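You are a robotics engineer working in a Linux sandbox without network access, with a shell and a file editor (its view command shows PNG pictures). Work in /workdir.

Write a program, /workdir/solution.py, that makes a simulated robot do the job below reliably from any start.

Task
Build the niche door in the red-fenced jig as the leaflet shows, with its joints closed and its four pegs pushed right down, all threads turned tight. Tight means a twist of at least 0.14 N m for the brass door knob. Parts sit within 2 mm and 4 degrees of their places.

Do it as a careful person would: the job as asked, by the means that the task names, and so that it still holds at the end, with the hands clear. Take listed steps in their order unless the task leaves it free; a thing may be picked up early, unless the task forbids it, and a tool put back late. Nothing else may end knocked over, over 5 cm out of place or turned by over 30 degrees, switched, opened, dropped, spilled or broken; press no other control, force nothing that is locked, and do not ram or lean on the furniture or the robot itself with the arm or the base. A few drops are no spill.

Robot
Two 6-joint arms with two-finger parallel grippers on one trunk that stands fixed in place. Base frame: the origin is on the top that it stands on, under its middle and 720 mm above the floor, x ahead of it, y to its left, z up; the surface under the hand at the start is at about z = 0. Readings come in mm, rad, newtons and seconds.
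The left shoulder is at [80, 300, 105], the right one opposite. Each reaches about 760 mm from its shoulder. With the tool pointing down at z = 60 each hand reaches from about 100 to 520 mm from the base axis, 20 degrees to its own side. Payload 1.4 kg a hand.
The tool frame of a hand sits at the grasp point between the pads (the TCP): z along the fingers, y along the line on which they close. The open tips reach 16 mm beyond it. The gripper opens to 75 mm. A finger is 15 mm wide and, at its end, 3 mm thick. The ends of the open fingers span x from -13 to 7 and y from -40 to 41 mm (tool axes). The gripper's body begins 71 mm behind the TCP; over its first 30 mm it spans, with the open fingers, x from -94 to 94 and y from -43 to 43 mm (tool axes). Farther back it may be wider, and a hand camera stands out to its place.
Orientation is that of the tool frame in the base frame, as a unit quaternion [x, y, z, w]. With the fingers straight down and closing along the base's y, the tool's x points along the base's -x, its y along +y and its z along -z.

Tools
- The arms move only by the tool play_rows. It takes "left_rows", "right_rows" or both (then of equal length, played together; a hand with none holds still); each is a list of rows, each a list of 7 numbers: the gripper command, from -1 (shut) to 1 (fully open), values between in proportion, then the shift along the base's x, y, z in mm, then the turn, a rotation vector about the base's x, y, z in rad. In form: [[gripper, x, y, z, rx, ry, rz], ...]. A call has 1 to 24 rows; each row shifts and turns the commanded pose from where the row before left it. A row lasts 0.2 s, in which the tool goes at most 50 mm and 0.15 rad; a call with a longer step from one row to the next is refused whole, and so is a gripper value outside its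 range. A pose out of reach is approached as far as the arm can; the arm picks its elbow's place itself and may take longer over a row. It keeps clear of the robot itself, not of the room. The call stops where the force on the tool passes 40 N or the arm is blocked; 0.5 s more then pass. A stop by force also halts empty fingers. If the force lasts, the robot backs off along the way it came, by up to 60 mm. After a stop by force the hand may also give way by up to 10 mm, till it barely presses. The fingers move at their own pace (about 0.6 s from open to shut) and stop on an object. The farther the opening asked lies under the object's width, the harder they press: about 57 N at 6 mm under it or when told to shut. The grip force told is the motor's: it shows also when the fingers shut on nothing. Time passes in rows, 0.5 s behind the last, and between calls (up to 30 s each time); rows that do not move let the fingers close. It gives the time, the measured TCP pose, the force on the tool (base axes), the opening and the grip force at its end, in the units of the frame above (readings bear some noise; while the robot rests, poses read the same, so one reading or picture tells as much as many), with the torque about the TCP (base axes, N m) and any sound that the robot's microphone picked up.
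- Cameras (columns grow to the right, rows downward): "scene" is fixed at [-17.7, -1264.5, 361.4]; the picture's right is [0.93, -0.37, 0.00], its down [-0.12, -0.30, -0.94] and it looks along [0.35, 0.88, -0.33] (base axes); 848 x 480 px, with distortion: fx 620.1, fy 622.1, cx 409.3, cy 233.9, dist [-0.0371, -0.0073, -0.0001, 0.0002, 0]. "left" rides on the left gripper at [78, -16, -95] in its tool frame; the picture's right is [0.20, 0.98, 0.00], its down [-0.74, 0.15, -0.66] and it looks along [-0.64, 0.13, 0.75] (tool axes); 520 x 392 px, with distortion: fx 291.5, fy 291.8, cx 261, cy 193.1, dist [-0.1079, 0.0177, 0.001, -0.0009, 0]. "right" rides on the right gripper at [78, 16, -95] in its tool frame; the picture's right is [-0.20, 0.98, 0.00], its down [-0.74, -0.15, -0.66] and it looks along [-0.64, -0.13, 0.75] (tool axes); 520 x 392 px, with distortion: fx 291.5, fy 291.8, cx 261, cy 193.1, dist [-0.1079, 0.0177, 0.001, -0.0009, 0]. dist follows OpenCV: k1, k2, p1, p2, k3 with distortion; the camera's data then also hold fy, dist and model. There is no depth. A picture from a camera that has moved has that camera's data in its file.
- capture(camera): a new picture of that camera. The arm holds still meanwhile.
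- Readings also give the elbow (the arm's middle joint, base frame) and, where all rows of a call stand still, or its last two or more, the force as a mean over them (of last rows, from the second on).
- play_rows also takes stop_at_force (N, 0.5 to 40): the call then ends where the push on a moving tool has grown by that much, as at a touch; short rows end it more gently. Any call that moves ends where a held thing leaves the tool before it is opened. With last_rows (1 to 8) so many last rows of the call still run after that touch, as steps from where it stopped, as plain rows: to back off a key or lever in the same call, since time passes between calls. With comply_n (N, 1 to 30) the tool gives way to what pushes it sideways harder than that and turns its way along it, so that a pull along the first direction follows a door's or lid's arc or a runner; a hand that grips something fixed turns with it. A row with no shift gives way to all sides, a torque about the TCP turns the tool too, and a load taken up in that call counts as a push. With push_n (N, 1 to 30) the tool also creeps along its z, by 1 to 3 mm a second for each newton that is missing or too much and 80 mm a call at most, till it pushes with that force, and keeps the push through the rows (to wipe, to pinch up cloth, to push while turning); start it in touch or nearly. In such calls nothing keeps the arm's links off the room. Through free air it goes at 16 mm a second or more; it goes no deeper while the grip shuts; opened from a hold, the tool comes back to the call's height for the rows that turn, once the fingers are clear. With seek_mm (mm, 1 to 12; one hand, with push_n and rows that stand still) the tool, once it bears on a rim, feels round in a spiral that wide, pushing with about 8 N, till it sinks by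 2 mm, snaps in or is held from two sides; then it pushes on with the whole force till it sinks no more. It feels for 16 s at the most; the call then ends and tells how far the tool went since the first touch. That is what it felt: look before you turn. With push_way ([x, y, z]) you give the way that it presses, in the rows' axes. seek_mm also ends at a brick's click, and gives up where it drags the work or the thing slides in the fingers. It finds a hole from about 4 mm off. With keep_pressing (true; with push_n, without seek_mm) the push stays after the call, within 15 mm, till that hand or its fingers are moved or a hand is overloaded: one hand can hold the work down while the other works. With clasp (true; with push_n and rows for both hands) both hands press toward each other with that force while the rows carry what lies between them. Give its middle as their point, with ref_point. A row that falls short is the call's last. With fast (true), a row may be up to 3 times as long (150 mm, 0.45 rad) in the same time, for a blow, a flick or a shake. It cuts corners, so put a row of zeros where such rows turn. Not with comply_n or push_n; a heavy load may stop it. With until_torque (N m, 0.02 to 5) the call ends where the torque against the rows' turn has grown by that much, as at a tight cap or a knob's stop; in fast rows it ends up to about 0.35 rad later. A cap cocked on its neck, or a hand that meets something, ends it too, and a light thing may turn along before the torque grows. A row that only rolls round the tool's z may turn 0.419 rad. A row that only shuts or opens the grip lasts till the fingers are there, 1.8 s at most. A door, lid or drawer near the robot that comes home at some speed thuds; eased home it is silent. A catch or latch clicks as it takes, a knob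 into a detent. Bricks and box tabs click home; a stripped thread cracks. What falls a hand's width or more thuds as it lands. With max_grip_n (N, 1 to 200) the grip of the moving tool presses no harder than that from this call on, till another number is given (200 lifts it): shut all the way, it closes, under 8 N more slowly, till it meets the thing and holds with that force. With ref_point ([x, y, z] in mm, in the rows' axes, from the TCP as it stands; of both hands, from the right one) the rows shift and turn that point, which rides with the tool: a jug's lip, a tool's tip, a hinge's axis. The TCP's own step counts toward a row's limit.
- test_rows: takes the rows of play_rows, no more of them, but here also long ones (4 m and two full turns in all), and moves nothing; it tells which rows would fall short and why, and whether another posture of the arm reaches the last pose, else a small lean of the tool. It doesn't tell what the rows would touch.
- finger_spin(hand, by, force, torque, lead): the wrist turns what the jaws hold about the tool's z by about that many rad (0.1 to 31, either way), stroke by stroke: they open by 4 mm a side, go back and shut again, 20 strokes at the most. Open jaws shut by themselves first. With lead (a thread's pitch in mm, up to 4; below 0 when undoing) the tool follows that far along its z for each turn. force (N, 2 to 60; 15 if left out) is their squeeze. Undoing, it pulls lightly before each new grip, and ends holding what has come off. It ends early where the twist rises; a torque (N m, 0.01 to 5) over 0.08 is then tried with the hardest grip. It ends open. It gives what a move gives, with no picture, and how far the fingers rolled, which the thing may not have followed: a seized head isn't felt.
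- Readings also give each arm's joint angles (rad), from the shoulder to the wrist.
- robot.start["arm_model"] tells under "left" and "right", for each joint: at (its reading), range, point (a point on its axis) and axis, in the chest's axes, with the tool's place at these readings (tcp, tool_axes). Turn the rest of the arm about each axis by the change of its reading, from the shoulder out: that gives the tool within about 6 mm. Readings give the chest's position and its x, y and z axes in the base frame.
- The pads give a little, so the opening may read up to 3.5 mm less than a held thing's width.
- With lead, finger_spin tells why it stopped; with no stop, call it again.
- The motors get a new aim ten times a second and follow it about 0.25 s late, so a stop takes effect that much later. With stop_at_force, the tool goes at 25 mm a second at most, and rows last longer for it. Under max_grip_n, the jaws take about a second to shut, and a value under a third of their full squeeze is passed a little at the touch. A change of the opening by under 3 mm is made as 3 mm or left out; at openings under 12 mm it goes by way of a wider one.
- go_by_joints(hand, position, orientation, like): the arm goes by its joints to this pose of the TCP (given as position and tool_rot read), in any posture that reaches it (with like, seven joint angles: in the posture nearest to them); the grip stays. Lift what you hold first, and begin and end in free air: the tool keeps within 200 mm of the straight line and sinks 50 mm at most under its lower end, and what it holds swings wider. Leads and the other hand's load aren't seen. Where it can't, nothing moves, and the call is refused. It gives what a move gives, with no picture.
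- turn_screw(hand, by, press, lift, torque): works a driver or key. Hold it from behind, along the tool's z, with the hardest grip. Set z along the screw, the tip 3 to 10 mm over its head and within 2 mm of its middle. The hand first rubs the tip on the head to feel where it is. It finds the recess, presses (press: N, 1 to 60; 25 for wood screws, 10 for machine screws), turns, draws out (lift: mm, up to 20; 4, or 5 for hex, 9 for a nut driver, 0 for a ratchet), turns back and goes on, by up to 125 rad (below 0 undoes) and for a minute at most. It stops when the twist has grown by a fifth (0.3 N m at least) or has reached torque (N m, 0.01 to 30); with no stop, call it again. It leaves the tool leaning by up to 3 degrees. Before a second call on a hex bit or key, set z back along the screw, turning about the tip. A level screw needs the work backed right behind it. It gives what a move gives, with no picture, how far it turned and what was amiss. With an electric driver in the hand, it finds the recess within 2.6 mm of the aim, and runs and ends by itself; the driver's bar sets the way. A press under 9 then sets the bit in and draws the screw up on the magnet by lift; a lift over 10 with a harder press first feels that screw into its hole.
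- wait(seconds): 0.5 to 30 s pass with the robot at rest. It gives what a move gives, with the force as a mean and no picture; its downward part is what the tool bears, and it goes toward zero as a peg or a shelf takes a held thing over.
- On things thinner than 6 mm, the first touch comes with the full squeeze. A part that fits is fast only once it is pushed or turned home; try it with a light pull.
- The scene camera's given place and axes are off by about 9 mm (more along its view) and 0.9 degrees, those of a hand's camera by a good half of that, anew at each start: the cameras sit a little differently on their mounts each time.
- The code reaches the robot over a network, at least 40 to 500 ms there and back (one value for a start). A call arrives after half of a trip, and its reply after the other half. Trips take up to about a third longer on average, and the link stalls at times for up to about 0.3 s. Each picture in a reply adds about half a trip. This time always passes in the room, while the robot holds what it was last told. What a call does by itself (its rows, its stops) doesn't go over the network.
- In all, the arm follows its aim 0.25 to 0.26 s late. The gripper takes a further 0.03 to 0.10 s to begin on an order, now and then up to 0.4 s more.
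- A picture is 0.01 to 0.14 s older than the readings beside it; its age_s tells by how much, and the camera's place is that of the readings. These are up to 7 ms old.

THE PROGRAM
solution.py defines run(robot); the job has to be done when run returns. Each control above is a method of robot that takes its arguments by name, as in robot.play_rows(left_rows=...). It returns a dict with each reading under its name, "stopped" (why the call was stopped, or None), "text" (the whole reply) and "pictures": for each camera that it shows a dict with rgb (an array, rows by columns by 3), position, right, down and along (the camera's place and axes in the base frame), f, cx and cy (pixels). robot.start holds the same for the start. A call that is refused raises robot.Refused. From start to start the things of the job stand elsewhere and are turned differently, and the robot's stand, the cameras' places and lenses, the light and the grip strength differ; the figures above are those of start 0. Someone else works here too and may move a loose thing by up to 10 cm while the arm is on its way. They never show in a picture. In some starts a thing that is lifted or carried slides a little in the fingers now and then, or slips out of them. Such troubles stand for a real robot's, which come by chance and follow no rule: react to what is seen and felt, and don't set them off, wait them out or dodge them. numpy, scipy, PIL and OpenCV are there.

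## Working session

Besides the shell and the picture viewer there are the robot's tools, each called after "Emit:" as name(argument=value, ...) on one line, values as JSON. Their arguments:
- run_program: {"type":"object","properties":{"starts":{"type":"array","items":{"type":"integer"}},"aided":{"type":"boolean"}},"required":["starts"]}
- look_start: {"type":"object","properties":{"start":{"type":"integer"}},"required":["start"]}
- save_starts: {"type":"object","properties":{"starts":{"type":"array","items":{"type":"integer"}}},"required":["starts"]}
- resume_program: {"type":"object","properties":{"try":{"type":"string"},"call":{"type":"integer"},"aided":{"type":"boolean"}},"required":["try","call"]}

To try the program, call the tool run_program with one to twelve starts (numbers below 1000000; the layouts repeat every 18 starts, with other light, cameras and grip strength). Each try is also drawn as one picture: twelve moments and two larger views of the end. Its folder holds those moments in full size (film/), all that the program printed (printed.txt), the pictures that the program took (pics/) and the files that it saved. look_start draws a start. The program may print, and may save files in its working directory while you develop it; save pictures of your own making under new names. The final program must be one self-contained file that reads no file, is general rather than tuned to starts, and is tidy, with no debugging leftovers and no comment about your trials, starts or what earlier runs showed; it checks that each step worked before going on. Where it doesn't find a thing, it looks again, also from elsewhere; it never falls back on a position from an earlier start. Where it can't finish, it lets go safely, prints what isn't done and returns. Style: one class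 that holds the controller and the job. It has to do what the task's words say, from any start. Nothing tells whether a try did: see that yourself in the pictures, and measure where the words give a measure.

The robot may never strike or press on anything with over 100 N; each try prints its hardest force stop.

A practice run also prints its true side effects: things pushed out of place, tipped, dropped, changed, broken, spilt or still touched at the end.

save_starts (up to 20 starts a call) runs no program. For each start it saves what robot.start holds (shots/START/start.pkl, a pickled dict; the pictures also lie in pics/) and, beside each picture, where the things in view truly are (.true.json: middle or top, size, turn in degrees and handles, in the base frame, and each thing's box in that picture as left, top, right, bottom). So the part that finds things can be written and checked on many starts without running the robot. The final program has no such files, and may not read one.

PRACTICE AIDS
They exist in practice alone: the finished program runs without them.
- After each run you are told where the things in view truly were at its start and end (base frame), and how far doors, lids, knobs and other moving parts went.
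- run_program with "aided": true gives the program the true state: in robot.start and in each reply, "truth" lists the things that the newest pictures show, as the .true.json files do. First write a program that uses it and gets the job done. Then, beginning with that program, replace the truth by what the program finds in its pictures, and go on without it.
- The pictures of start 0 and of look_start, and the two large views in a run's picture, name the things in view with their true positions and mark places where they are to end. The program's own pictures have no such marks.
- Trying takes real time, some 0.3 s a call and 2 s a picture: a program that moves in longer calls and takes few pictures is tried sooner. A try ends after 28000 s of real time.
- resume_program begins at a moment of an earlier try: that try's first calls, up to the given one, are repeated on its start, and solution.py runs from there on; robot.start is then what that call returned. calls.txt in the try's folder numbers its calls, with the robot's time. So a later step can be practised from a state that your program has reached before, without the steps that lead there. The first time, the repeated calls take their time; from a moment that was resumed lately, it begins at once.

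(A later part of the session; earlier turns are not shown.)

```bash
cd /workdir; ls; ls dev; wc -l dev/p*.py; cat dev/data.py
```

```text
dev
out
pics
runs
shots
solution.py
start0
__pycache__
bot.py
build.sh
c1.py
c2.py
data.py
dbg.py
devbot.py
door.py
ed.py
edgestat.py
entries.py
fing.pkl
fing.py
geo.py
geo2.py
geo3.py
grid.py
jigobs.pkl
kerr.py
kin.py
layouts.py
list.py
mont.py
p1_geometry.py
p2_shapes.py
p3_vision.py
p4_class.py
p5_search.py
p6_handling.py
p7_job.py
p8_pegs.py
p9_run.py
partobs.pkl
resume.sh
sheet.py
show.py
stiff.py
t1.py
t10.py
t11.py
t12.py
t13.py
t14.py
t15.py
t16.py
t17.py
t2.py
t3.py
t4.py
t5.py
t6.py
t7.py
t8.py
t9.py
vis0.py
wrapper.py
  215 dev/p1_geometry.py
  123 dev/p2_shapes.py
  271 dev/p3_vision.py
  324 dev/p4_class.py
  168 dev/p5_search.py
  238 dev/p6_handling.py
  222 dev/p7_job.py
  116 dev/p8_pegs.py
   97 dev/p9_run.py
 1774 total
import glob,pickle
from devbot import *
from layouts import kind
def folder(s): return sorted(glob.glob(f'/workdir/runs/0[12]*_start{s}'))[0]
def load(s):
    d=folder(s);V=[pickle.load(open(f,'rb')) for f in sorted(glob.glob(d+'/v*.pkl'))]
    return pickle.load(open(d+'/start.pkl','rb')),V,pickle.load(open(d+'/truth.pkl','rb'))
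class Fake:
    def __init__(s,st): s.start=st
def offline(s,cls=DoorBuilder):
    st,V,T=load(s);b=cls(Fake(st))
    for h in HANDS: b.calibrate_mount(h,st['pictures'][h])
    return b,[b.make_view(h,l,r) for h,l,r in V],T
def with_truth(b,T):
    for t in T:
        p=next(p for p in b.bodies if p.T is None and p.kind.split()[0] in t['name'])
        b.assume(p,truth_pose(t),spread((.5,.5,.1),(.05,.05,.5)))
    b.assume(b.jig,b.grooved.T@flat(0,0,-12,0),spread((.5,.5,0),(0,0,.2)));b.grooved.T=b.jig.T@flat(0,0,12,180)
```

```bash
cd /workdir; cat dev/p4_class.py
```

```text
# ---------------------------------------------------------------- the job

MAP_ORIGIN, MAP_CELL, MAP_SIZE = np.array([-150.0, -1100.0]), 2.0, (525, 1100)
WIDTHS = {"rail": 45.0, "studded stile": 45.0, "slat": 55.0, "peg": 10.0, "knob": 30.0}
TIP_HEIGHTS = {"rail": 8.7, "studded stile": 4.0, "slat": 3.0, "peg": 22.0, "knob": 9.0}
GRIP_SPANS = {"rail": 70.0, "studded stile": 90.0, "slat": 60.0}
ROUND = ("peg", "knob")
GRIP_ROOM = 20.0
LIGHT_GRIP, TURNING_GRIP, TIGHT = 8.0, 20.0, 0.45
SHUT = -0.97
REGRIP_COST = 4.5
# Where the cameras look from, about each arm's base: radius, height, pitch, and bearings toward the arm's own side.
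RINGS = [(220, 180, 8, (87, 52, 17, -17, -52)), (280, 200, 17, (-65, -35, 0, 35, 70, 100)),
         (170, 140, 0, (100, 70, 35, 0, -35, -70))]
STILE_PLACES = {"grooved stile": flat(yaw=180), "studded stile": flat(0, -195)}
LYING = pose((-18, 0, 5)) @ about(1, 90)
RESTING = spread((1.5, 1.5, 0.1), (0.05, 0.05, 1.0))


def height_at(heights, points):
    cells = np.clip(((points[..., :2] - MAP_ORIGIN) / MAP_CELL + 0.5).astype(int), 0, np.array(MAP_SIZE) - 1)
    return heights[cells[..., 0], cells[..., 1]]


def mouth_of(board, place):
    """How far from its place a board first meets what it slides into."""
    return -200.2 - place[1, 3] if board.kind == "slat" else -32.0


def doubt_of(kind, mm):
    """The spread of a pose on the table that is known to about so many mm."""
    return spread((mm, mm, 0.1), (0.05, 0.05, min(mm, 6) * (2 if kind == "peg" else 0.5)))


def tip_depth(pitch):
    """How far the fingertips lie below the TCP."""
    cos, sin = np.cos(np.radians(pitch)), np.sin(np.radians(pitch))
    return np.maximum(15.8 * cos + 6.4 * sin, 11.8 * cos - 8.5 * sin)


def grip_poses(x, yaw, pitch, height):
    """Tool poses with the pads over x and the fingertips at a height."""
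    poses = pointing(x, 0, 0, yaw, pitch) @ pose((0, 0, -9))
    poses[:, 2, 3] = height + tip_depth(pitch)
    return poses


class DoorBuilder:
    """Holds the estimate of the scene, the arms' controller and the steps of the job."""

    def __init__(self, robot):
        self.robot, self.reading = robot, robot.start
        self.random = np.random.default_rng(0)
        self.covariance, self.arms, self.bodies = np.zeros((0, 0)), {}, []
        chest = frame(robot.start["chest position"], robot.start["chest axes"])
        for hand in HANDS:
            arm = self.arms[hand] = arm_geometry(robot.start["arm_model"][hand], chest)
            arm.error, arm.slot = ERROR_MEAN.copy(), self.allot(ERROR_SPREAD)
            arm.grip, arm.read, arm.aim, arm.anchored = 1.0, arm.tool, None, False
            arm.camera = self.new_body("camera", nominal_mount(hand), spread((5.5, 3, 5), 0.7), hand)
            self.take_reading(hand, robot.start)
        self.jig, self.grooved, self.studded, self.knob, self.leaflet = (
            self.new_body(kind) for kind in ("jig", "grooved stile", "studded stile", "knob", "leaflet"))
        self.rails, self.slats, self.pegs = (
            [self.new_body(kind) for _ in range(count)] for kind, count in (("rail", 2), ("slat", 3), ("peg", 4)))
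        self.trial, self.table_span, self.steps = self.new_body("trial"), None, self.leaflet_steps()
        self.troubles = (RuntimeError, robot.Refused)

    # ---- the estimate

    def allot(self, deviations):
        used = len(self.covariance)
        self.covariance = np.pad(self.covariance, (0, len(deviations)))
        self.covariance[used:, used:] = np.diag(deviations ** 2)
        return np.arange(used, len(self.covariance))

    def new_body(self, kind, T=None, deviations=np.zeros(6), holder=None):
        """A body's T is its pose in its holder's tool frame, else in the base frame; None until it is found."""
        self.bodies.append(Record(kind=kind, shape=SHAPES.get(kind), T=T, holder=holder, slot=self.allot(deviations),
                                  fitted=False))
        return self.bodies[-1]

    def assume(self, body, T, deviations, holder=None):
        body.T, body.holder = T, holder
        self.covariance[body.slot] = self.covariance[:, body.slot] = 0
        self.loosen(body.slot, deviations)

    def loosen(self, slot, deviations):
        self.covariance[slot, slot] += deviations ** 2

    def loosen_together(self, bodies, deviations):
        """Allows for bodies having shifted and turned as one."""
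        centre = np.mean([body.T[:3, 3] for body in bodies], axis=0)
        slots = np.concatenate([body.slot for body in bodies])
        links = np.vstack([rigid_link(body.T[:3, 3] - centre) for body in bodies]) * deviations
        self.covariance[np.ix_(slots, slots)] += links @ links.T

    def attach(self, body, T, base, deviations):
        """Assumes a body at T that shares the uncertainty of the base that it sits in."""
        link, body.T, body.holder = rigid_link(T[:3, 3] - base.T[:3, 3]), T, None
        self.covariance[body.slot] = link @ self.covariance[base.slot]
        self.covariance[:, body.slot] = self.covariance[:, base.slot] @ link.T
        self.loosen(body.slot, deviations)

    def take_reading(self, hand, reading):
        """Moves an arm's estimate to a reading; what was known of its slack fades with the distance."""
        arm = self.arms[hand]
        read = pose(reading[hand + "_position"], Rotation.from_quat(reading[hand + "_tool_rot"]).as_rotvec())
        step, slack = between(arm.read, read), arm.slot[18:]
        kept = np.exp(-(size(step[:3]) + 200 * size(step[3:])) / 60)
        arm.error[18:] *= kept
        self.covariance[slack] *= kept
        self.covariance[:, slack] *= kept
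        self.loosen(slack, SLACK * np.sqrt(1 - kept ** 2))
        arm.read, arm.q = read, np.array(reading[hand + "_joint angles"])[JOINTS]
        arm.opening, arm.force = reading[hand + "_grip_width"], np.array(reading[hand + "_ft_force"])
        arm.torque = np.array(reading[hand + "_torque"])

    def tool(self, hand):
        return true_tool(self.arms[hand], self.arms[hand].error)

    def where(self, body):
        return body.T if body.holder is None else self.tool(body.holder) @ body.T

    def known(self):
        return [body for body in self.bodies if body.T is not None and body.shape and body.shape.solids]

    def held(self, hand):
        return next((body for body in self.known() if body.holder == hand), None)

    def sensitivity(self, body):
        """How a body's pose in the base frame depends on the filter's state."""
        rows = np.zeros((6, len(self.covariance)))
        rows[:, body.slot] = np.eye(6)
        if body.holder:
            arm, tool = self.arms[body.holder], self.tool(body.holder)
            nudged = true_tool(arm, arm.error + 1e-5 * np.eye(len(arm.error))) @ body.T
            rows[:, arm.slot] = between(tool @ body.T, nudged).T / 1e-5
            rows[:, body.slot] = np.kron(np.eye(2), tool[:3, :3])
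        return rows

    def fit(self, view, bodies, starts=1, guess=None):
        """The best fit of these bodies to a view, from one or several starts; the first may be guessed to lie elsewhere."""
        members = [self.arms[view.hand].camera] + bodies
        poses = np.array([self.where(body) for body in members])
        rows = np.vstack([self.sensitivity(body) for body in members])
        prior = rows @ self.covariance @ rows.T + np.diag(np.tile(spread(0.1, 0.04), len(members)) ** 2)
        scenery = [(body.shape, self.where(body)) for body in self.known() if not any(body is b for b in bodies)]
        best = None
        for attempt in range(starts):
            start = np.linalg.cholesky(prior) @ self.random.normal(size=len(prior)) * (attempt > 0)
            if guess is not None:
                seen = np.eye(6, len(prior), 6)
                seen[:, :6] = -rigid_link(poses[1, :3, 3] - poses[0, :3, 3])
                miss = between(poses[1], guess) - seen @ start
                start += prior @ seen.T @ np.linalg.solve(seen @ prior @ seen.T + np.diag(spread(4, 2) ** 2), miss)
            fit = fit_edges(view, poses, [body.shape for body in bodies], scenery, prior, start)
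            if fit:
                fit.rows, fit.bodies = rows, bodies
                best = fit if best is None or fit.support > best.support else best
                if (best.shares >= 0.75)[best.counts > 0].all():
                    break
        return best

    def accept(self, fit):
        link = self.covariance @ fit.rows.T
        change = link @ fit.pull
        self.covariance -= link @ fit.gain @ link.T
        self.covariance = (self.covariance + self.covariance.T) / 2
        for arm in self.arms.values():
            arm.error += change[arm.slot]
        for body in self.bodies:
            if body.T is not None:
                body.T = moved(body.T, change[body.slot])

    def make_view(self, hand, picture, reading):
        free = unmasked(picture, self.arms[hand].camera.T, reading[hand + "_grip_width"])
        image = balanced(picture["rgb"])
        return Record(hand=hand, lens=picture, reading=reading, image=image, masks=colour_masks(image), free=free)

    def calibrate_mount(self, hand, picture):
        """Finds where the camera sits on the hand from the outline of the open fingers."""
        fingers = self.new_body("fingers", np.eye(4), holder=hand)
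        fingers.shape = finger_outline(self.arms[hand].opening)
        view = self.make_view(hand, picture, self.reading)
        view.free[:] = 1
        fit = self.fit(view, [fingers], starts=12)
        if fit and fit.shares[0] > 0.6:
            self.accept(fit)
            return True
        return False

    def study(self, view, starts=1):
        """Refines the estimate with a view; gives the bodies that it confirms."""
        self.take_reading(view.hand, view.reading)
        camera = self.where(self.arms[view.hand].camera)
        scene = [(body.shape, self.where(body)) for body in self.known()]
        bodies = [body for body, (shape, T) in zip(self.known(), scene)
                  if len(visible_edges(view, camera, shape, T, scene)[0]) >= (8 if body.holder else 12)]
        while bodies:
            fit = self.fit(view, bodies, starts)
            if fit is None:
                break
            if fit.shares.min() >= 0.5:
                self.accept(fit)
                return bodies
            bodies = [body for body, share in zip(bodies, fit.shares) if share >= 0.5 or share > fit.shares.min() + 0.2]
        return []

    def capture(self, hand):
        return self.make_view(hand, self.robot.capture(camera=hand)["pictures"][hand], self.reading)

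    def look(self, hand, part=None, starts=1):
        """Takes a picture and learns from it; tells whether it confirms the part."""
        return any(part is None or body is part for body in self.study(self.capture(hand), starts))

    # ---- room to move

    def heights(self, without=None, margin=4.0):
        """A map of how high things stand on the table, widened by a margin."""
        heights = np.zeros(MAP_SIZE, np.float32)
        solids = [carry(body.T, solid.corners) for body in self.known() if body is not without and not body.holder
                  for solid in body.shape.solids]
        solids += [lathe([(radius, top)], *arm.base[:2]) for arm in self.arms.values()
                   for radius, top in ((75, 8), (50, 130))]
        for corners in sorted(solids, key=lambda c: c[:, 2].max()):
            cells = np.round((corners[:, :2] - MAP_ORIGIN) / MAP_CELL).astype(np.int32)[:, ::-1]
            cv2.fillConvexPoly(heights, cv2.convexHull(cells.copy()), float(corners[:, 2].max()))
        width = 2 * int(margin / MAP_CELL) + 1
        return cv2.dilate(heights, cv2.getStructuringElement(cv2.MORPH_ELLIPSE, (width, width)))

    def clearance(self, hand, tools, opening, heights, load=None):
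        """How far the hand, its wrist and what it carries stay above everything, at these tool poses."""
        arm, points = self.arms[hand], hand_points(opening)
        if load:
            points = np.vstack([points, carry(load.T, load.shape.points[::5])])
        wrist, z = spot(tools, arm.wrist), tools[..., :3, 2]
        side = np.cross(UP, unit((wrist - arm.base) * [1, 1, 0]))
        motor = [wrist + 115 * unit(np.cross(z, side)) + 30 * (z + k * side) for k in (-1, 1)]
        points = np.concatenate([carry(tools, points), np.stack(motor, -2)], -2)
        return (points[..., 2] - height_at(heights, points)).min(-1)

    # ---- motion

    def note(self, reply):
        self.reading = {**self.reading, **reply}
        for hand in HANDS:
            self.take_reading(hand, self.reading)
        return reply["stopped"] or ("out of reach" if "out of reach" in reply.get("text", "") else None)

    def play(self, hand, steps, **options):
        """Plays steps of the commanded pose."""
        rows = [[self.arms[hand].grip, *map(float, step)] for step in steps]
        for first in range(0, len(rows), 24):
            stopped = self.note(self.robot.play_rows(**{hand + "_rows": rows[first:first + 24]}, **options))
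            if stopped or self.dropped(hand):
                self.arms[hand].aim = None
                raise RuntimeError(f"the {hand} arm was stopped: {stopped or 'it lost its load'}")

    def dropped(self, hand):
        load = self.held(hand)
        return load is not None and self.arms[hand].opening < WIDTHS[load.kind] - 6

    def press(self, hand, *path, force=np.zeros(3), stride=6.0):
        """Follows a path in touch with things, pressing with a force where they hold the tool to the path."""
        arm = self.arms[hand]
        aims = posture(arm, np.array([self.tool(hand), *path]))
        aims[1:] = [within_limits(arm, q, T) for q, T in zip(aims[1:], path)]
        aims[1:] += strain(arm, aims[1:], force)
        aims[0] = aims[0] if arm.aim is None else arm.aim
        reads = forward(arm, aims)[-1]
        steps = between(reads[:-1], reads[1:])
        parts = np.maximum(size(steps[:, :3]) / stride, size(steps[:, 3:]) / 0.12).astype(int) + 1
        arm.aim = aims[-1]
        self.play(hand, np.repeat(steps / parts[:, None], parts, axis=0))

    def glide(self, hand, *path, stride=20.0):
        """Moves through free air."""
        self.press(hand, *path, stride=stride)
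        self.arms[hand].aim = None

    def settle(self, hand, target, within=1.0):
        """Goes to a pose close by and takes out what the soft joints leave over; False if something is in the way."""
        free = self.arms[hand].force
        for attempt in range(4):
            miss = between(self.tool(hand), target)
            if size(miss[:3]) < within and size(miss[3:]) < np.radians(0.4 * within):
                break
            self.glide(hand, moved(target, -0.25 * miss * (attempt > 0)), stride=8.0)
            if self.arms[hand].force[2] - free[2] > 4.5 and self.tool(hand)[2, 3] > target[2, 3] + 2:
                return False
        return True

    def travel(self, hand, target):
        """Goes up as far as needed, across by the joints, and down to the target."""
        arm, load, start = self.arms[hand], self.held(hand), self.tool(hand)
        heights, opening = np.maximum(self.heights(margin=10), 30), 37.5 * (arm.grip + 1)
        opening = arm.opening if load else max(opening, arm.opening)
        for level in np.arange(min(start[2, 3], target[2, 3]), 260, 8):
            ends = np.array([moved(T, max(level - T[2, 3], 0) * UP) for T in (start, target)])
            first, last = inverse(arm, ends)
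            count = int(max(np.abs(last - first) / [0.06, 0.06, 0.09, 0.1, 0.1, 0.1])) + 2
            path = forward(arm, np.linspace(first, last, count))[-1]
            path[:, 2, 3] = np.linspace(*ends[:, 2, 3], count)
            path[[0, -1]] = ends
            dense = np.concatenate([moved(path[:-1], t * between(path[:-1], path[1:])) for t in (0, 0.33, 0.67, 1)])
            if self.clearance(hand, dense, opening, heights, load).min() > 12:
                self.glide(hand, *path, target, stride=28.0 if load else 40.0)
                return
        raise RuntimeError(f"the {hand} arm has no free way")

    def set_opening(self, hand, opening, **options):
        self.arms[hand].grip = float(np.clip(opening / 37.5 - 1, -1, 1))
        self.play(hand, np.zeros((1, 6)), **options)

    def park(self, hand):
        arm, yaw = self.arms[hand], 80.0 if hand == "left" else -80.0
        target = flat(*arm.base, yaw) @ pointing(210, 0, 130, 0, 5)
        if size(between(self.tool(hand), target)[:3]) > 30:
            self.travel(hand, target)

    def take_turn(self, hand):
        """Gets the other arm out of this one's way."""
        self.park(HANDS[1 - HANDS.index(hand)])
```

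```bash
cd /workdir; cat dev/p5_search.py dev/p6_handling.py
```

```text
    # ---- finding things

    def revisit(self, view):
        """Puts the estimate back to the moment of a view and marks the pixels that no known thing explains."""
        self.take_reading(view.hand, view.reading)
        view.camera, view.unexplained = self.where(self.arms[view.hand].camera), view.free.copy()
        for body in self.known():
            for solid in body.shape.solids:
                points = carry(self.where(body), solid.corners)
                points = np.linspace(points[:, None], points[None], 7 if len(points) < 13 else 2).reshape(-1, 3)
                uv = project(view.lens, view.camera, points)
                uv = uv[uv[:, 0] != UNSEEN].round().astype(np.int32)
                if len(uv) and solid.material != PLATE:
                    cv2.fillConvexPoly(view.unexplained, cv2.convexHull(uv), 0)
        view.unexplained = cv2.erode(view.unexplained, np.ones((5, 5)))

    def find_jig(self, views):
        """Finds the jig with its stile in one arm's views, which ties that arm to it; tells whether it did."""
        known, guesses = self.jig.T is not None, []
        for view in views:
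            self.revisit(view)
            view.unexplained = view.free
            guesses += footprint_guesses(view, "jig")
        for guess in sorted(guesses, key=lambda guess: -guess.score)[:6]:
            self.take_reading(guess.view.hand, guess.view.reading)
            if not known:
                self.assume(self.jig, guess.poses[0], np.zeros(6))
                self.assume(self.grooved, self.jig.T @ flat(0, 0, PLATE_TOP, 180), RESTING)
                self.loosen_together([self.jig, self.grooved], spread((15, 15, 0), (0, 0, 4)))
            fit = self.fit(guess.view, [self.jig, self.grooved], starts=12, guess=guess.poses[0])
            if fit and fit.shares.min() > 0.6 and fit.counts.min() > 60 and fit.surprise < 60:
                self.accept(fit)
                return True
        if not known:
            self.jig.T = self.grooved.T = None
        return False

    def witnesses(self, views, kind, T):
        """The few views that show a thing at T best."""
        points = carry(T, SHAPES[kind].points[::4])
        shown = [sample(view.free, project(view.lens, view.camera, points[None])).mean() for view in views]
        worth = [share / size(view.camera[:3, 3] - T[:3, 3]) ** 2 for share, view in zip(shown, views)]
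        return [views[k] for k in np.argsort(worth)[::-1][:4] if shown[k] > 0.3 and worth[k] > 0.3 * max(worth)]

    def weigh(self, kind, T, origin, witnesses):
        """Fits a guess to the view that it came from, and finds how well the witnesses bear it out."""
        body, fits = self.trial, []
        body.kind, body.shape = kind, SHAPES[kind]
        self.assume(body, T, doubt_of(kind, 25 if kind == "leaflet" else 8))
        self.take_reading(origin.hand, origin.reading)
        fit = self.fit(origin, [body], starts=8)
        if fit and fit.shares[0] > 0.6:
            self.assume(body, fit.poses[1], doubt_of(kind, 2.5))
            for view in witnesses:
                self.take_reading(view.hand, view.reading)
                fits.append(self.fit(view, [body], starts=2))
        fits, T, body.T = [fit for fit in fits if fit], body.T, None
        credible = fits and np.average([fit.shares[0] for fit in fits], weights=[fit.counts[0] for fit in fits]) > 0.6
        return Record(kind=kind, T=T, support=sum(fit.support for fit in fits) if credible else -np.inf)

    def missing(self, kinds):
        return [body for body in self.bodies if body.kind in kinds and body.T is None and body is not self.trial]

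    def occupied(self, point):
        """Whether a known part is at this point."""
        return any((solid.faces[:, :3] @ spot(inv(self.where(body)), point) + solid.faces[:, 3]).max() < 4
                   for body in self.known() if body is not self.jig for solid in body.shape.solids)

    def discover(self, views, kinds):
        """Finds in the views what is missing of these kinds of things, which may be taken for each other."""
        guesses, heights = [], self.heights(margin=0)
        for view in views if self.missing(kinds) else []:
            self.revisit(view)
            for kind in kinds:
                guesses += blob_guesses(view, kind, heights) if kind in ROUND else footprint_guesses(view, kind)
        guesses.sort(key=lambda guess: -guess.score)
        for _ in range(25):
            guesses = [guess for guess in guesses if not self.occupied(guess.centre)]
            if not guesses or not self.missing(kinds):
                break
            first = guesses[0]
            reach = (70, 20, 99) if first.kind in BOARDS else 5 if first.kind in ROUND else (40, 150, 99)
            near = [g for g in guesses if (np.abs((g.centre - first.centre) @ first.poses[0][:3, :3]) < reach).all()]
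            rivals = [g for kind in kinds for g in [g for g in near if g.kind == kind][:4 // len(kinds)]]
            guesses = [guess for guess in guesses if not any(guess is rival for rival in rivals)]
            witnesses = self.witnesses(views, first.kind, first.poses[0])
            best = max((self.weigh(g.kind, T, g.view, witnesses) for g in rivals for T in g.poses),
                       key=lambda trial: trial.support)
            self.debug_guess(first, best)
            if best.support > 0 and self.missing([best.kind]) and not self.occupied(spot(best.T, 10 * UP)):
                body = self.missing([best.kind])[0]
                self.assume(body, best.T, doubt_of(best.kind, 3))
                for view in witnesses:
                    self.study(view, starts=2)

    def debug_guess(self, guess, best):
        pass

    def examine(self, views):
        """Finds in the views what is still missing."""
        for hand, arm in self.arms.items():
            arm.anchored = arm.anchored or self.find_jig([view for view in views if view.hand == hand])
        views = [view for view in views if self.arms[view.hand].anchored]
        for view in views:
            self.revisit(view)
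        for view in sorted(views, key=lambda view: size(view.camera[:2, 3] - self.jig.T[:2, 3])):
            self.study(view, starts=3)
        for kinds in (["leaflet"], BOARDS, ROUND):
            self.discover(views, kinds)
        for hand in HANDS:
            self.take_reading(hand, self.reading)

    def vantages(self, rings, shift=0):
        return [(hand, flat(*self.arms[hand].base, side * (bearing + shift)) @ pointing(radius, 0, height, 0, pitch))
                for hand, side in zip(HANDS, (1, -1)) for radius, height, pitch, bearings in rings for bearing in bearings]

    def viewpoints(self, point, distance):
        """A few easy tool poses from which a hand camera sees a point from different sides, clear of the fingers."""
        yaw, pitch = combinations(np.arange(0, 360, 30), [0, 10, 20, 30, 40])
        tools = pointing(*point, yaw, pitch) @ pose(distance * np.array([0.37, 0, -0.93]) - [78, 0, -94])
        heights = np.maximum(self.heights(margin=20), 40) + 15
        costs = np.array([self.effort(hand, tools, 0, heights) + pitch / 25
                          + size(tools[:, :3, 3] - self.tool(hand)[:3, 3]) / 400 for hand in HANDS])
        for _ in range(3):
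            hand, choice = np.unravel_index(costs.argmin(), costs.shape)
            if np.isfinite(costs[hand, choice]):
                yield HANDS[hand], tools[choice]
            costs[:, np.abs(wrap(yaw - yaw[choice])) < 50] = np.inf

    def look_from(self, hand, T):
        self.take_turn(hand)
        self.arms[hand].grip = SHUT
        self.travel(hand, T)
        return self.capture(hand)

    def tour(self, vantages):
        self.examine([self.look_from(hand, T) for hand, T in vantages])

    def survey(self):
        """Calibrates the cameras and looks round until the jig and all parts are found."""
        for hand in HANDS:
            self.calibrate_mount(hand, self.robot.start["pictures"][hand])
        for rings, shift in ((RINGS[:2], 0), (RINGS[2:], 0), (RINGS, -15)):
            self.tour(self.vantages(rings, shift))
            if not self.missing(SHAPES) and all(arm.anchored for arm in self.arms.values()):
                break
        if self.missing(["jig", *WIDTHS]):
            raise RuntimeError("not found: " + ", ".join(body.kind for body in self.missing(SHAPES)))
        self.table_span = [extreme(body.T[1, 3] for body in self.known()) for extreme in (min, max)]

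    def search(self, part):
        """Finds a part anew, looking first around where it was; a part that shows nowhere is taken to be there still."""
        last = self.where(part)
        rounds = [list(self.viewpoints(last[:3, 3] * [1, 1, 0], 300))]
        for shift in (0, -15):
            vantages = self.vantages(RINGS, shift)
            order = np.argsort([size(spot(T, (-130, 0, 0))[:2] - last[:2, 3]) for _, T in vantages])
            rounds += [[vantages[k] for k in sorted(batch)] for batch in np.split(order, [4, 12])]
        part.T = part.holder = None
        try:
            for vantages in rounds[:2 if part.fitted else None]:
                self.tour(vantages)
                if part.T is not None:
                    return
        finally:
            if part.T is None:
                self.assume(part, last, RESTING)

    # ---- choosing grips

    def grips(self, part):
        """Tool poses in the part's frame with their costs, and the ways it may lie in the fingers when taken."""
        if part.kind in ROUND:
            offset, yaw, pitch = combinations([0], [0], [0, 8, 16, 24, 32, 40, 47, -10, -20])
            ways, way_costs = flat(yaw=np.arange(0, 360, 15)), np.zeros(24)
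        else:
            offset, yaw, pitch = combinations(np.array([0, 0.4, -0.4, 0.8, -0.8]) * GRIP_SPANS[part.kind], [0, 180],
                                              [0, 10, 20, 28, 35, -12])
            rolls = np.array([0, 5, -5, 10, -10])
            ways, way_costs = pose((0, 0, 9)) @ about(0, rolls) @ pose((0, 0, -9)), np.abs(rolls) / 4
        poses = grip_poses(offset, yaw, pitch, TIP_HEIGHTS[part.kind])
        if part.kind == "peg":
            # A lying peg is taken at a slant, near either end, so that it can be stood up with the opposite slant.
            lying = grip_poses([11, 11, 0, 0, 0], [180, 0, 0, 0, 0], np.array([40, -40, 0, 15, 30]), 0.8)
            poses = np.vstack([poses, inv(LYING) @ lying])
            offset, pitch = np.r_[offset, np.zeros(5)], np.r_[pitch, -50, 50, 90, 105, 120]
            ways = np.vstack([ways, pose((0, 0, 36)) @ about(1, 180) @ ways])
            way_costs = np.zeros(48)
        return Record(poses=poses, pitch=pitch, costs=np.abs(pitch) / 25 + np.abs(offset) / 40 + 0.3 * (pitch < 0),
                      ways=ways, way_costs=way_costs)

    def effort(self, hand, tools, opening, heights):
        """How awkward these tool poses are for an arm; infinite where it cannot work there."""
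        arm = self.arms[hand]
        room = np.minimum(leeway(arm, tools), leeway(arm, moved(tools, 35 * UP)))
        cost = np.where(room > 0.05, 0.2 / np.clip(room, 0.05, 0.4) - 0.2, np.inf)
        cost += np.maximum(170 - size((tools[..., :3, 3] - arm.base)[..., :2]), 0) / 15
        possible = np.isfinite(cost)
        if possible.any():
            free = self.clearance(hand, tools[possible], opening, heights) > -1
            cost[possible] += np.where(free, 0, np.inf)
        return cost

    def resting_places(self, part):
        """Level places on the table or the jig's plate: poses by position and yaw, and which of them are free."""
        low, high = np.clip(self.table_span, -470, 470)
        x, y, yaw = (v.reshape(-1, 12) for v in
                     combinations(np.arange(170, 460, 45), np.arange(low, high, 45), np.arange(0, 360, 30)))
        places = flat(x, y, 0, yaw)
        if part.kind == "peg":
            places = np.vstack([places, places @ LYING])
        under = height_at(self.heights(part, margin=16), carry(places, part.shape.points[::3]))
        level = under.max(-1)
        places[..., 2, 3] += level
        free = (level - under.min(-1) < 0.5) & (level < PLATE_TOP + 1)
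        return places[free.any(1)], free[free.any(1)]

    def plan(self, parts, goals, upright=False):
        """The next carry: one of the parts to one of the goals, or else to a place where it can be taken anew.

        Each goal is a list of poses that the part must be brought to in one grip.
        """
        direct, indirect = [], []
        for part in parts:
            grips, heights, width = self.grips(part), self.heights(part), WIDTHS[part.kind]
            takes = part.T @ grips.ways[:, None] @ grips.poses
            starts, ends = {}, {}
            for hand in HANDS:
                start = self.effort(hand, takes, width + GRIP_ROOM, heights) + grips.way_costs[:, None]
                end = self.effort(hand, goals[:, :, None] @ grips.poses, width + 6, heights).max(1) + 1.5 * grips.costs
                end[:, upright & (grips.pitch != 0)] = np.inf
                end += 1.5 * ((goals[:, None, -1] @ grips.poses)[..., 1, 0] > 0.7) * (part.kind == "rail")
                starts[hand], ends[hand] = start, end
                grip = np.argmin(start.min(0) + end.min(0))
                way, goal = start[:, grip].argmin(), end[:, grip].argmin()
                direct.append(Record(cost=start[way, grip] + end[goal, grip], part=part, hand=hand, goal=goal,
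                                     way=grips.ways[way], hold=grips.poses[grip], rest=None))
            indirect.append((part, grips, heights, starts, ends))
        plans = direct
        if min(plan.cost for plan in direct) > REGRIP_COST:
            plans = direct + [plan for options in indirect for plan in self.stop_overs(goals, *options)]
        best = min(plans, key=lambda plan: plan.cost)
        return best if np.isfinite(best.cost) else None

    def stop_overs(self, goals, part, grips, heights, starts, ends):
        """For each hand, the best carry to a resting place: one that allows the last carry, or else lies nearer."""
        places, free = self.resting_places(part)
        if not len(places) or not any(np.isfinite(end.min()) for end in ends.values()):
            return
        there = {hand: self.effort(hand, places[:, :, None] @ grips.poses, WIDTHS[part.kind] + GRIP_ROOM, heights)
                 + np.where(free, 0, np.inf)[..., None] for hand in HANDS}
        onward = np.min([(there[hand] + ends[hand].min(0)).min(-1) for hand in HANDS], axis=0)
        if part.kind in ROUND:
            standing = places[..., 2, 2] > 0.5
            slanted = np.min([there[hand][..., np.abs(grips.pitch) == 50].min(-1, initial=np.inf) for hand in HANDS], axis=0)
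            onward = np.where(standing, onward.min(1, keepdims=True), np.minimum(onward, slanted + 2 * REGRIP_COST))
        goal = goals[:, 0, :2, 3].mean(0)
        distance = size(places[..., :2, 3] - goal)
        nearer = np.where(distance < size(part.T[:2, 3] - goal) - 60, 30 + distance / 50, np.inf)
        onward = np.minimum(onward, nearer) + distance / 400
        for hand in HANDS:
            cost = there[hand] + starts[hand].min(0) + np.minimum(grips.costs, 2.5) / 2 + onward[..., None]
            place, yaw, grip = np.unravel_index(cost.argmin(), cost.shape)
            way = starts[hand][:, grip].argmin()
            yield Record(cost=cost[place, yaw, grip] + REGRIP_COST - 1, part=part, hand=hand, goal=None,
                         way=grips.ways[way], hold=grips.poses[grip], rest=places[place, yaw])

    # ---- taking and putting down

    def fetch(self, parts, goals, upright=False, lift=20):
        """Gets one of the parts into a grip that suits one of the goals; gives the plan that did it."""
        for _ in range(12):
            plan = self.plan(parts, goals, upright)
            if plan is None and lift and parts[0].kind in BOARDS:
                self.drag(parts)
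                continue
            if plan is None or plan.rest is not None and not lift:
                break
            if plan.part.kind in ROUND:
                plan.part.T, plan.way = plan.part.T @ plan.way, np.eye(4)
            if self.take(plan.hand, plan.part, plan.way @ plan.hold):
                self.rise(plan.hand, lift)
                if plan.rest is None:
                    return plan
                self.put_down(plan.hand, plan.part, plan.rest)
        raise RuntimeError(f"no {parts[0].kind} could be taken")

    def drag(self, parts):
        """Draws a board that no grip suits toward an arm and into the open, with the shut fingertips on its top."""
        options = []
        steps = carry(flat(yaw=np.arange(0, 360, 30)), [(55, 0, 0)])[:, 0]
        for part in parts:
            outline = carry(part.T, part.shape.points[::3])
            swept = outline + steps[:, None, None] * np.array([0.3, 0.6, 1.1])[:, None, None]
            blocked = (height_at(self.heights(part, margin=2), swept) > part.T[2, 3] + 1).any((1, 2))
            crowded = (height_at(self.heights(part, margin=26), outline + steps[:, None]) > part.T[2, 3] + 1).mean(1)
            for along in np.array([-1.1, -0.25, 0.25, 1.1]) * GRIP_SPANS[part.kind]:
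                tip = spot(part.T, (along, -6, part.shape.solids[0].corners[:, 2].max()))
                for hand, arm in self.arms.items():
                    out = tip - arm.base
                    pitch = np.arange(0, 48, 6)
                    tools = pose(tip) @ grip_poses(0, np.degrees(np.arctan2(out[1], out[0])), pitch, 0)
                    cost = self.effort(hand, tools, 0, self.heights(part)) + pitch / 30
                    gain = 10 * crowded + np.abs(size(out + steps) - 350) / 40 + np.where(blocked, np.inf, 0)
                    options.append((cost.min() + gain.min() + abs(along) / 50, part, hand, tools[cost.argmin()], steps[gain.argmin()]))
        cost, part, hand, tool, step = min(options, key=lambda option: option[0])
        if not np.isfinite(cost):
            raise RuntimeError(f"no {part.kind} can be reached")
        self.take_turn(hand)
        self.arms[hand].grip = SHUT
        self.travel(hand, moved(tool, 25 * UP))
        tool = inv(part.T) @ tool
        if self.sight(hand, part):
            tool = part.T @ tool
            self.settle(hand, moved(tool, 4 * UP), within=2.0)
            for share in np.linspace(0, 1, 5):
                self.press(hand, moved(tool, share * step), force=-4 * UP + 2 * share * unit(step), stride=4.0)
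            went = between(tool, self.tool(hand))[:3] * [1, 1, 0]
            self.press(hand, self.tool(hand))
            self.rise(hand, 50)
            lever = tool[:3, 3] - part.T[:3, 3]
            turn = np.cross(lever, went)[2] / (lever[:2] @ lever[:2] + GRIP_SPANS[part.kind] ** 2 / 2)
            self.assume(part, moved(part.T, np.r_[went - np.cross(turn * UP, lever), turn * UP]), spread((8, 8, 0.1), (0.05, 0.05, 6)))
            self.debug("dragged", np.r_[went, 0, 0, turn])
            self.sight(hand, part)

    def sight(self, hand, part):
        """Looks for a part where it is expected, and around there; tells whether it has kept its place."""
        before = part.T
        self.loosen(part.slot, spread((3, 3, 0), (0, 0, 0 if part.kind in ROUND else 2)))
        if not self.look(hand, part, starts=4):
            self.search(part)
            return False
        return size(between(before, part.T)[:3]) < 12

    def take(self, hand, part, grip):
        """Grips a part; False if that has to be planned anew."""
        width = WIDTHS[part.kind]
        self.take_turn(hand)
        self.arms[hand].grip = (width + GRIP_ROOM) / 37.5 - 1
        self.travel(hand, moved(part.T @ grip, 35 * UP))
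        if not self.sight(hand, part):
            return False
        self.settle(hand, moved(part.T @ grip, 30 * UP), within=2.0)
        self.glide(hand, moved(part.T @ grip, 4 * UP), stride=10.0)
        if not self.look(hand, part):
            self.rise(hand, 35)
            return False
        self.settle(hand, part.T @ grip)
        lying = inv(self.tool(hand)) @ part.T
        self.set_opening(hand, 0, max_grip_n=200)
        if abs(self.arms[hand].opening - width + 1) > 3.5:
            self.set_opening(hand, width + GRIP_ROOM)
            self.rise(hand, 35)
            return False
        across = lying[:3, 1] * np.sign(lying[1, 1])
        if part.kind in ROUND:
            across = unit([0, 1, 0] - lying[:3, 2] * lying[1, 2])
        lying = pose((0, 0, 9), np.cross(across, [0, 1, 0])) @ pose((0, 0, -9)) @ lying
        lying[1, 3] = 0
        self.assume(part, lying, spread((1.5, 0.3, 1.5), (0.6 if part.kind in ROUND else 0.2, 1.5, 0.4)), hand)
        return True

    def rise(self, hand, height):
        self.glide(hand, moved(self.tool(hand), height * UP), stride=12.0)

    def tool_for(self, part, T):
        """The tool pose that puts a held part at T."""
        return T @ inv(part.T)

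    def check_hold(self, hand, part):
        """Measures how a held part lies in the fingers, where it may have slid; tells whether it shows."""
        view = self.capture(hand)
        for scale, starts in ((1, 4), (4, 16)):
            self.loosen(part.slot, spread((1.5 * scale, 0.1, 1.5 * scale), (0.1, 1.5 * scale, 0.1)))
            if any(body is part for body in self.study(view, starts)):
                return True
        return False

    def let_go(self, hand, part, level, room=GRIP_ROOM):
        """Opens the fingers from a part whose origin rests at the given level."""
        T = self.where(part)
        if T[2, 2] > 0.7:
            self.assume(part, flat(T[0, 3], T[1, 3], level, heading(T)), RESTING)
        else:
            self.assume(part, flat(T[0, 3], T[1, 3], level, heading(T @ about(1, -90))) @ about(1, 90), doubt_of("peg", 4))
        self.set_opening(hand, WIDTHS[part.kind] + room)

    def put_down(self, hand, part, T):
        self.travel(hand, self.tool_for(part, moved(T, 15 * UP)))
        self.check_hold(hand, part)
        self.settle(hand, self.tool_for(part, moved(T, 4 * UP)), within=1.2)
        self.glide(hand, self.tool_for(part, moved(T, -2 * UP)), stride=3.0)
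        self.let_go(hand, part, T[2, 3])
        self.rise(hand, 35)
        self.look(hand, part)


    def set_aside(self, hand, part):
        """Puts a held part down at a free place close by."""
        places, free = self.resting_places(part)
        places = places[free]
        cost = self.effort(hand, places @ inv(part.T), WIDTHS[part.kind] + GRIP_ROOM, self.heights())
        cost += size(places[:, :2, 3] - self.tool(hand)[:2, 3]) / 100 + 5 * (places[:, 2, 2] < 0.5)
        self.put_down(hand, part, places[cost.argmin()])
```

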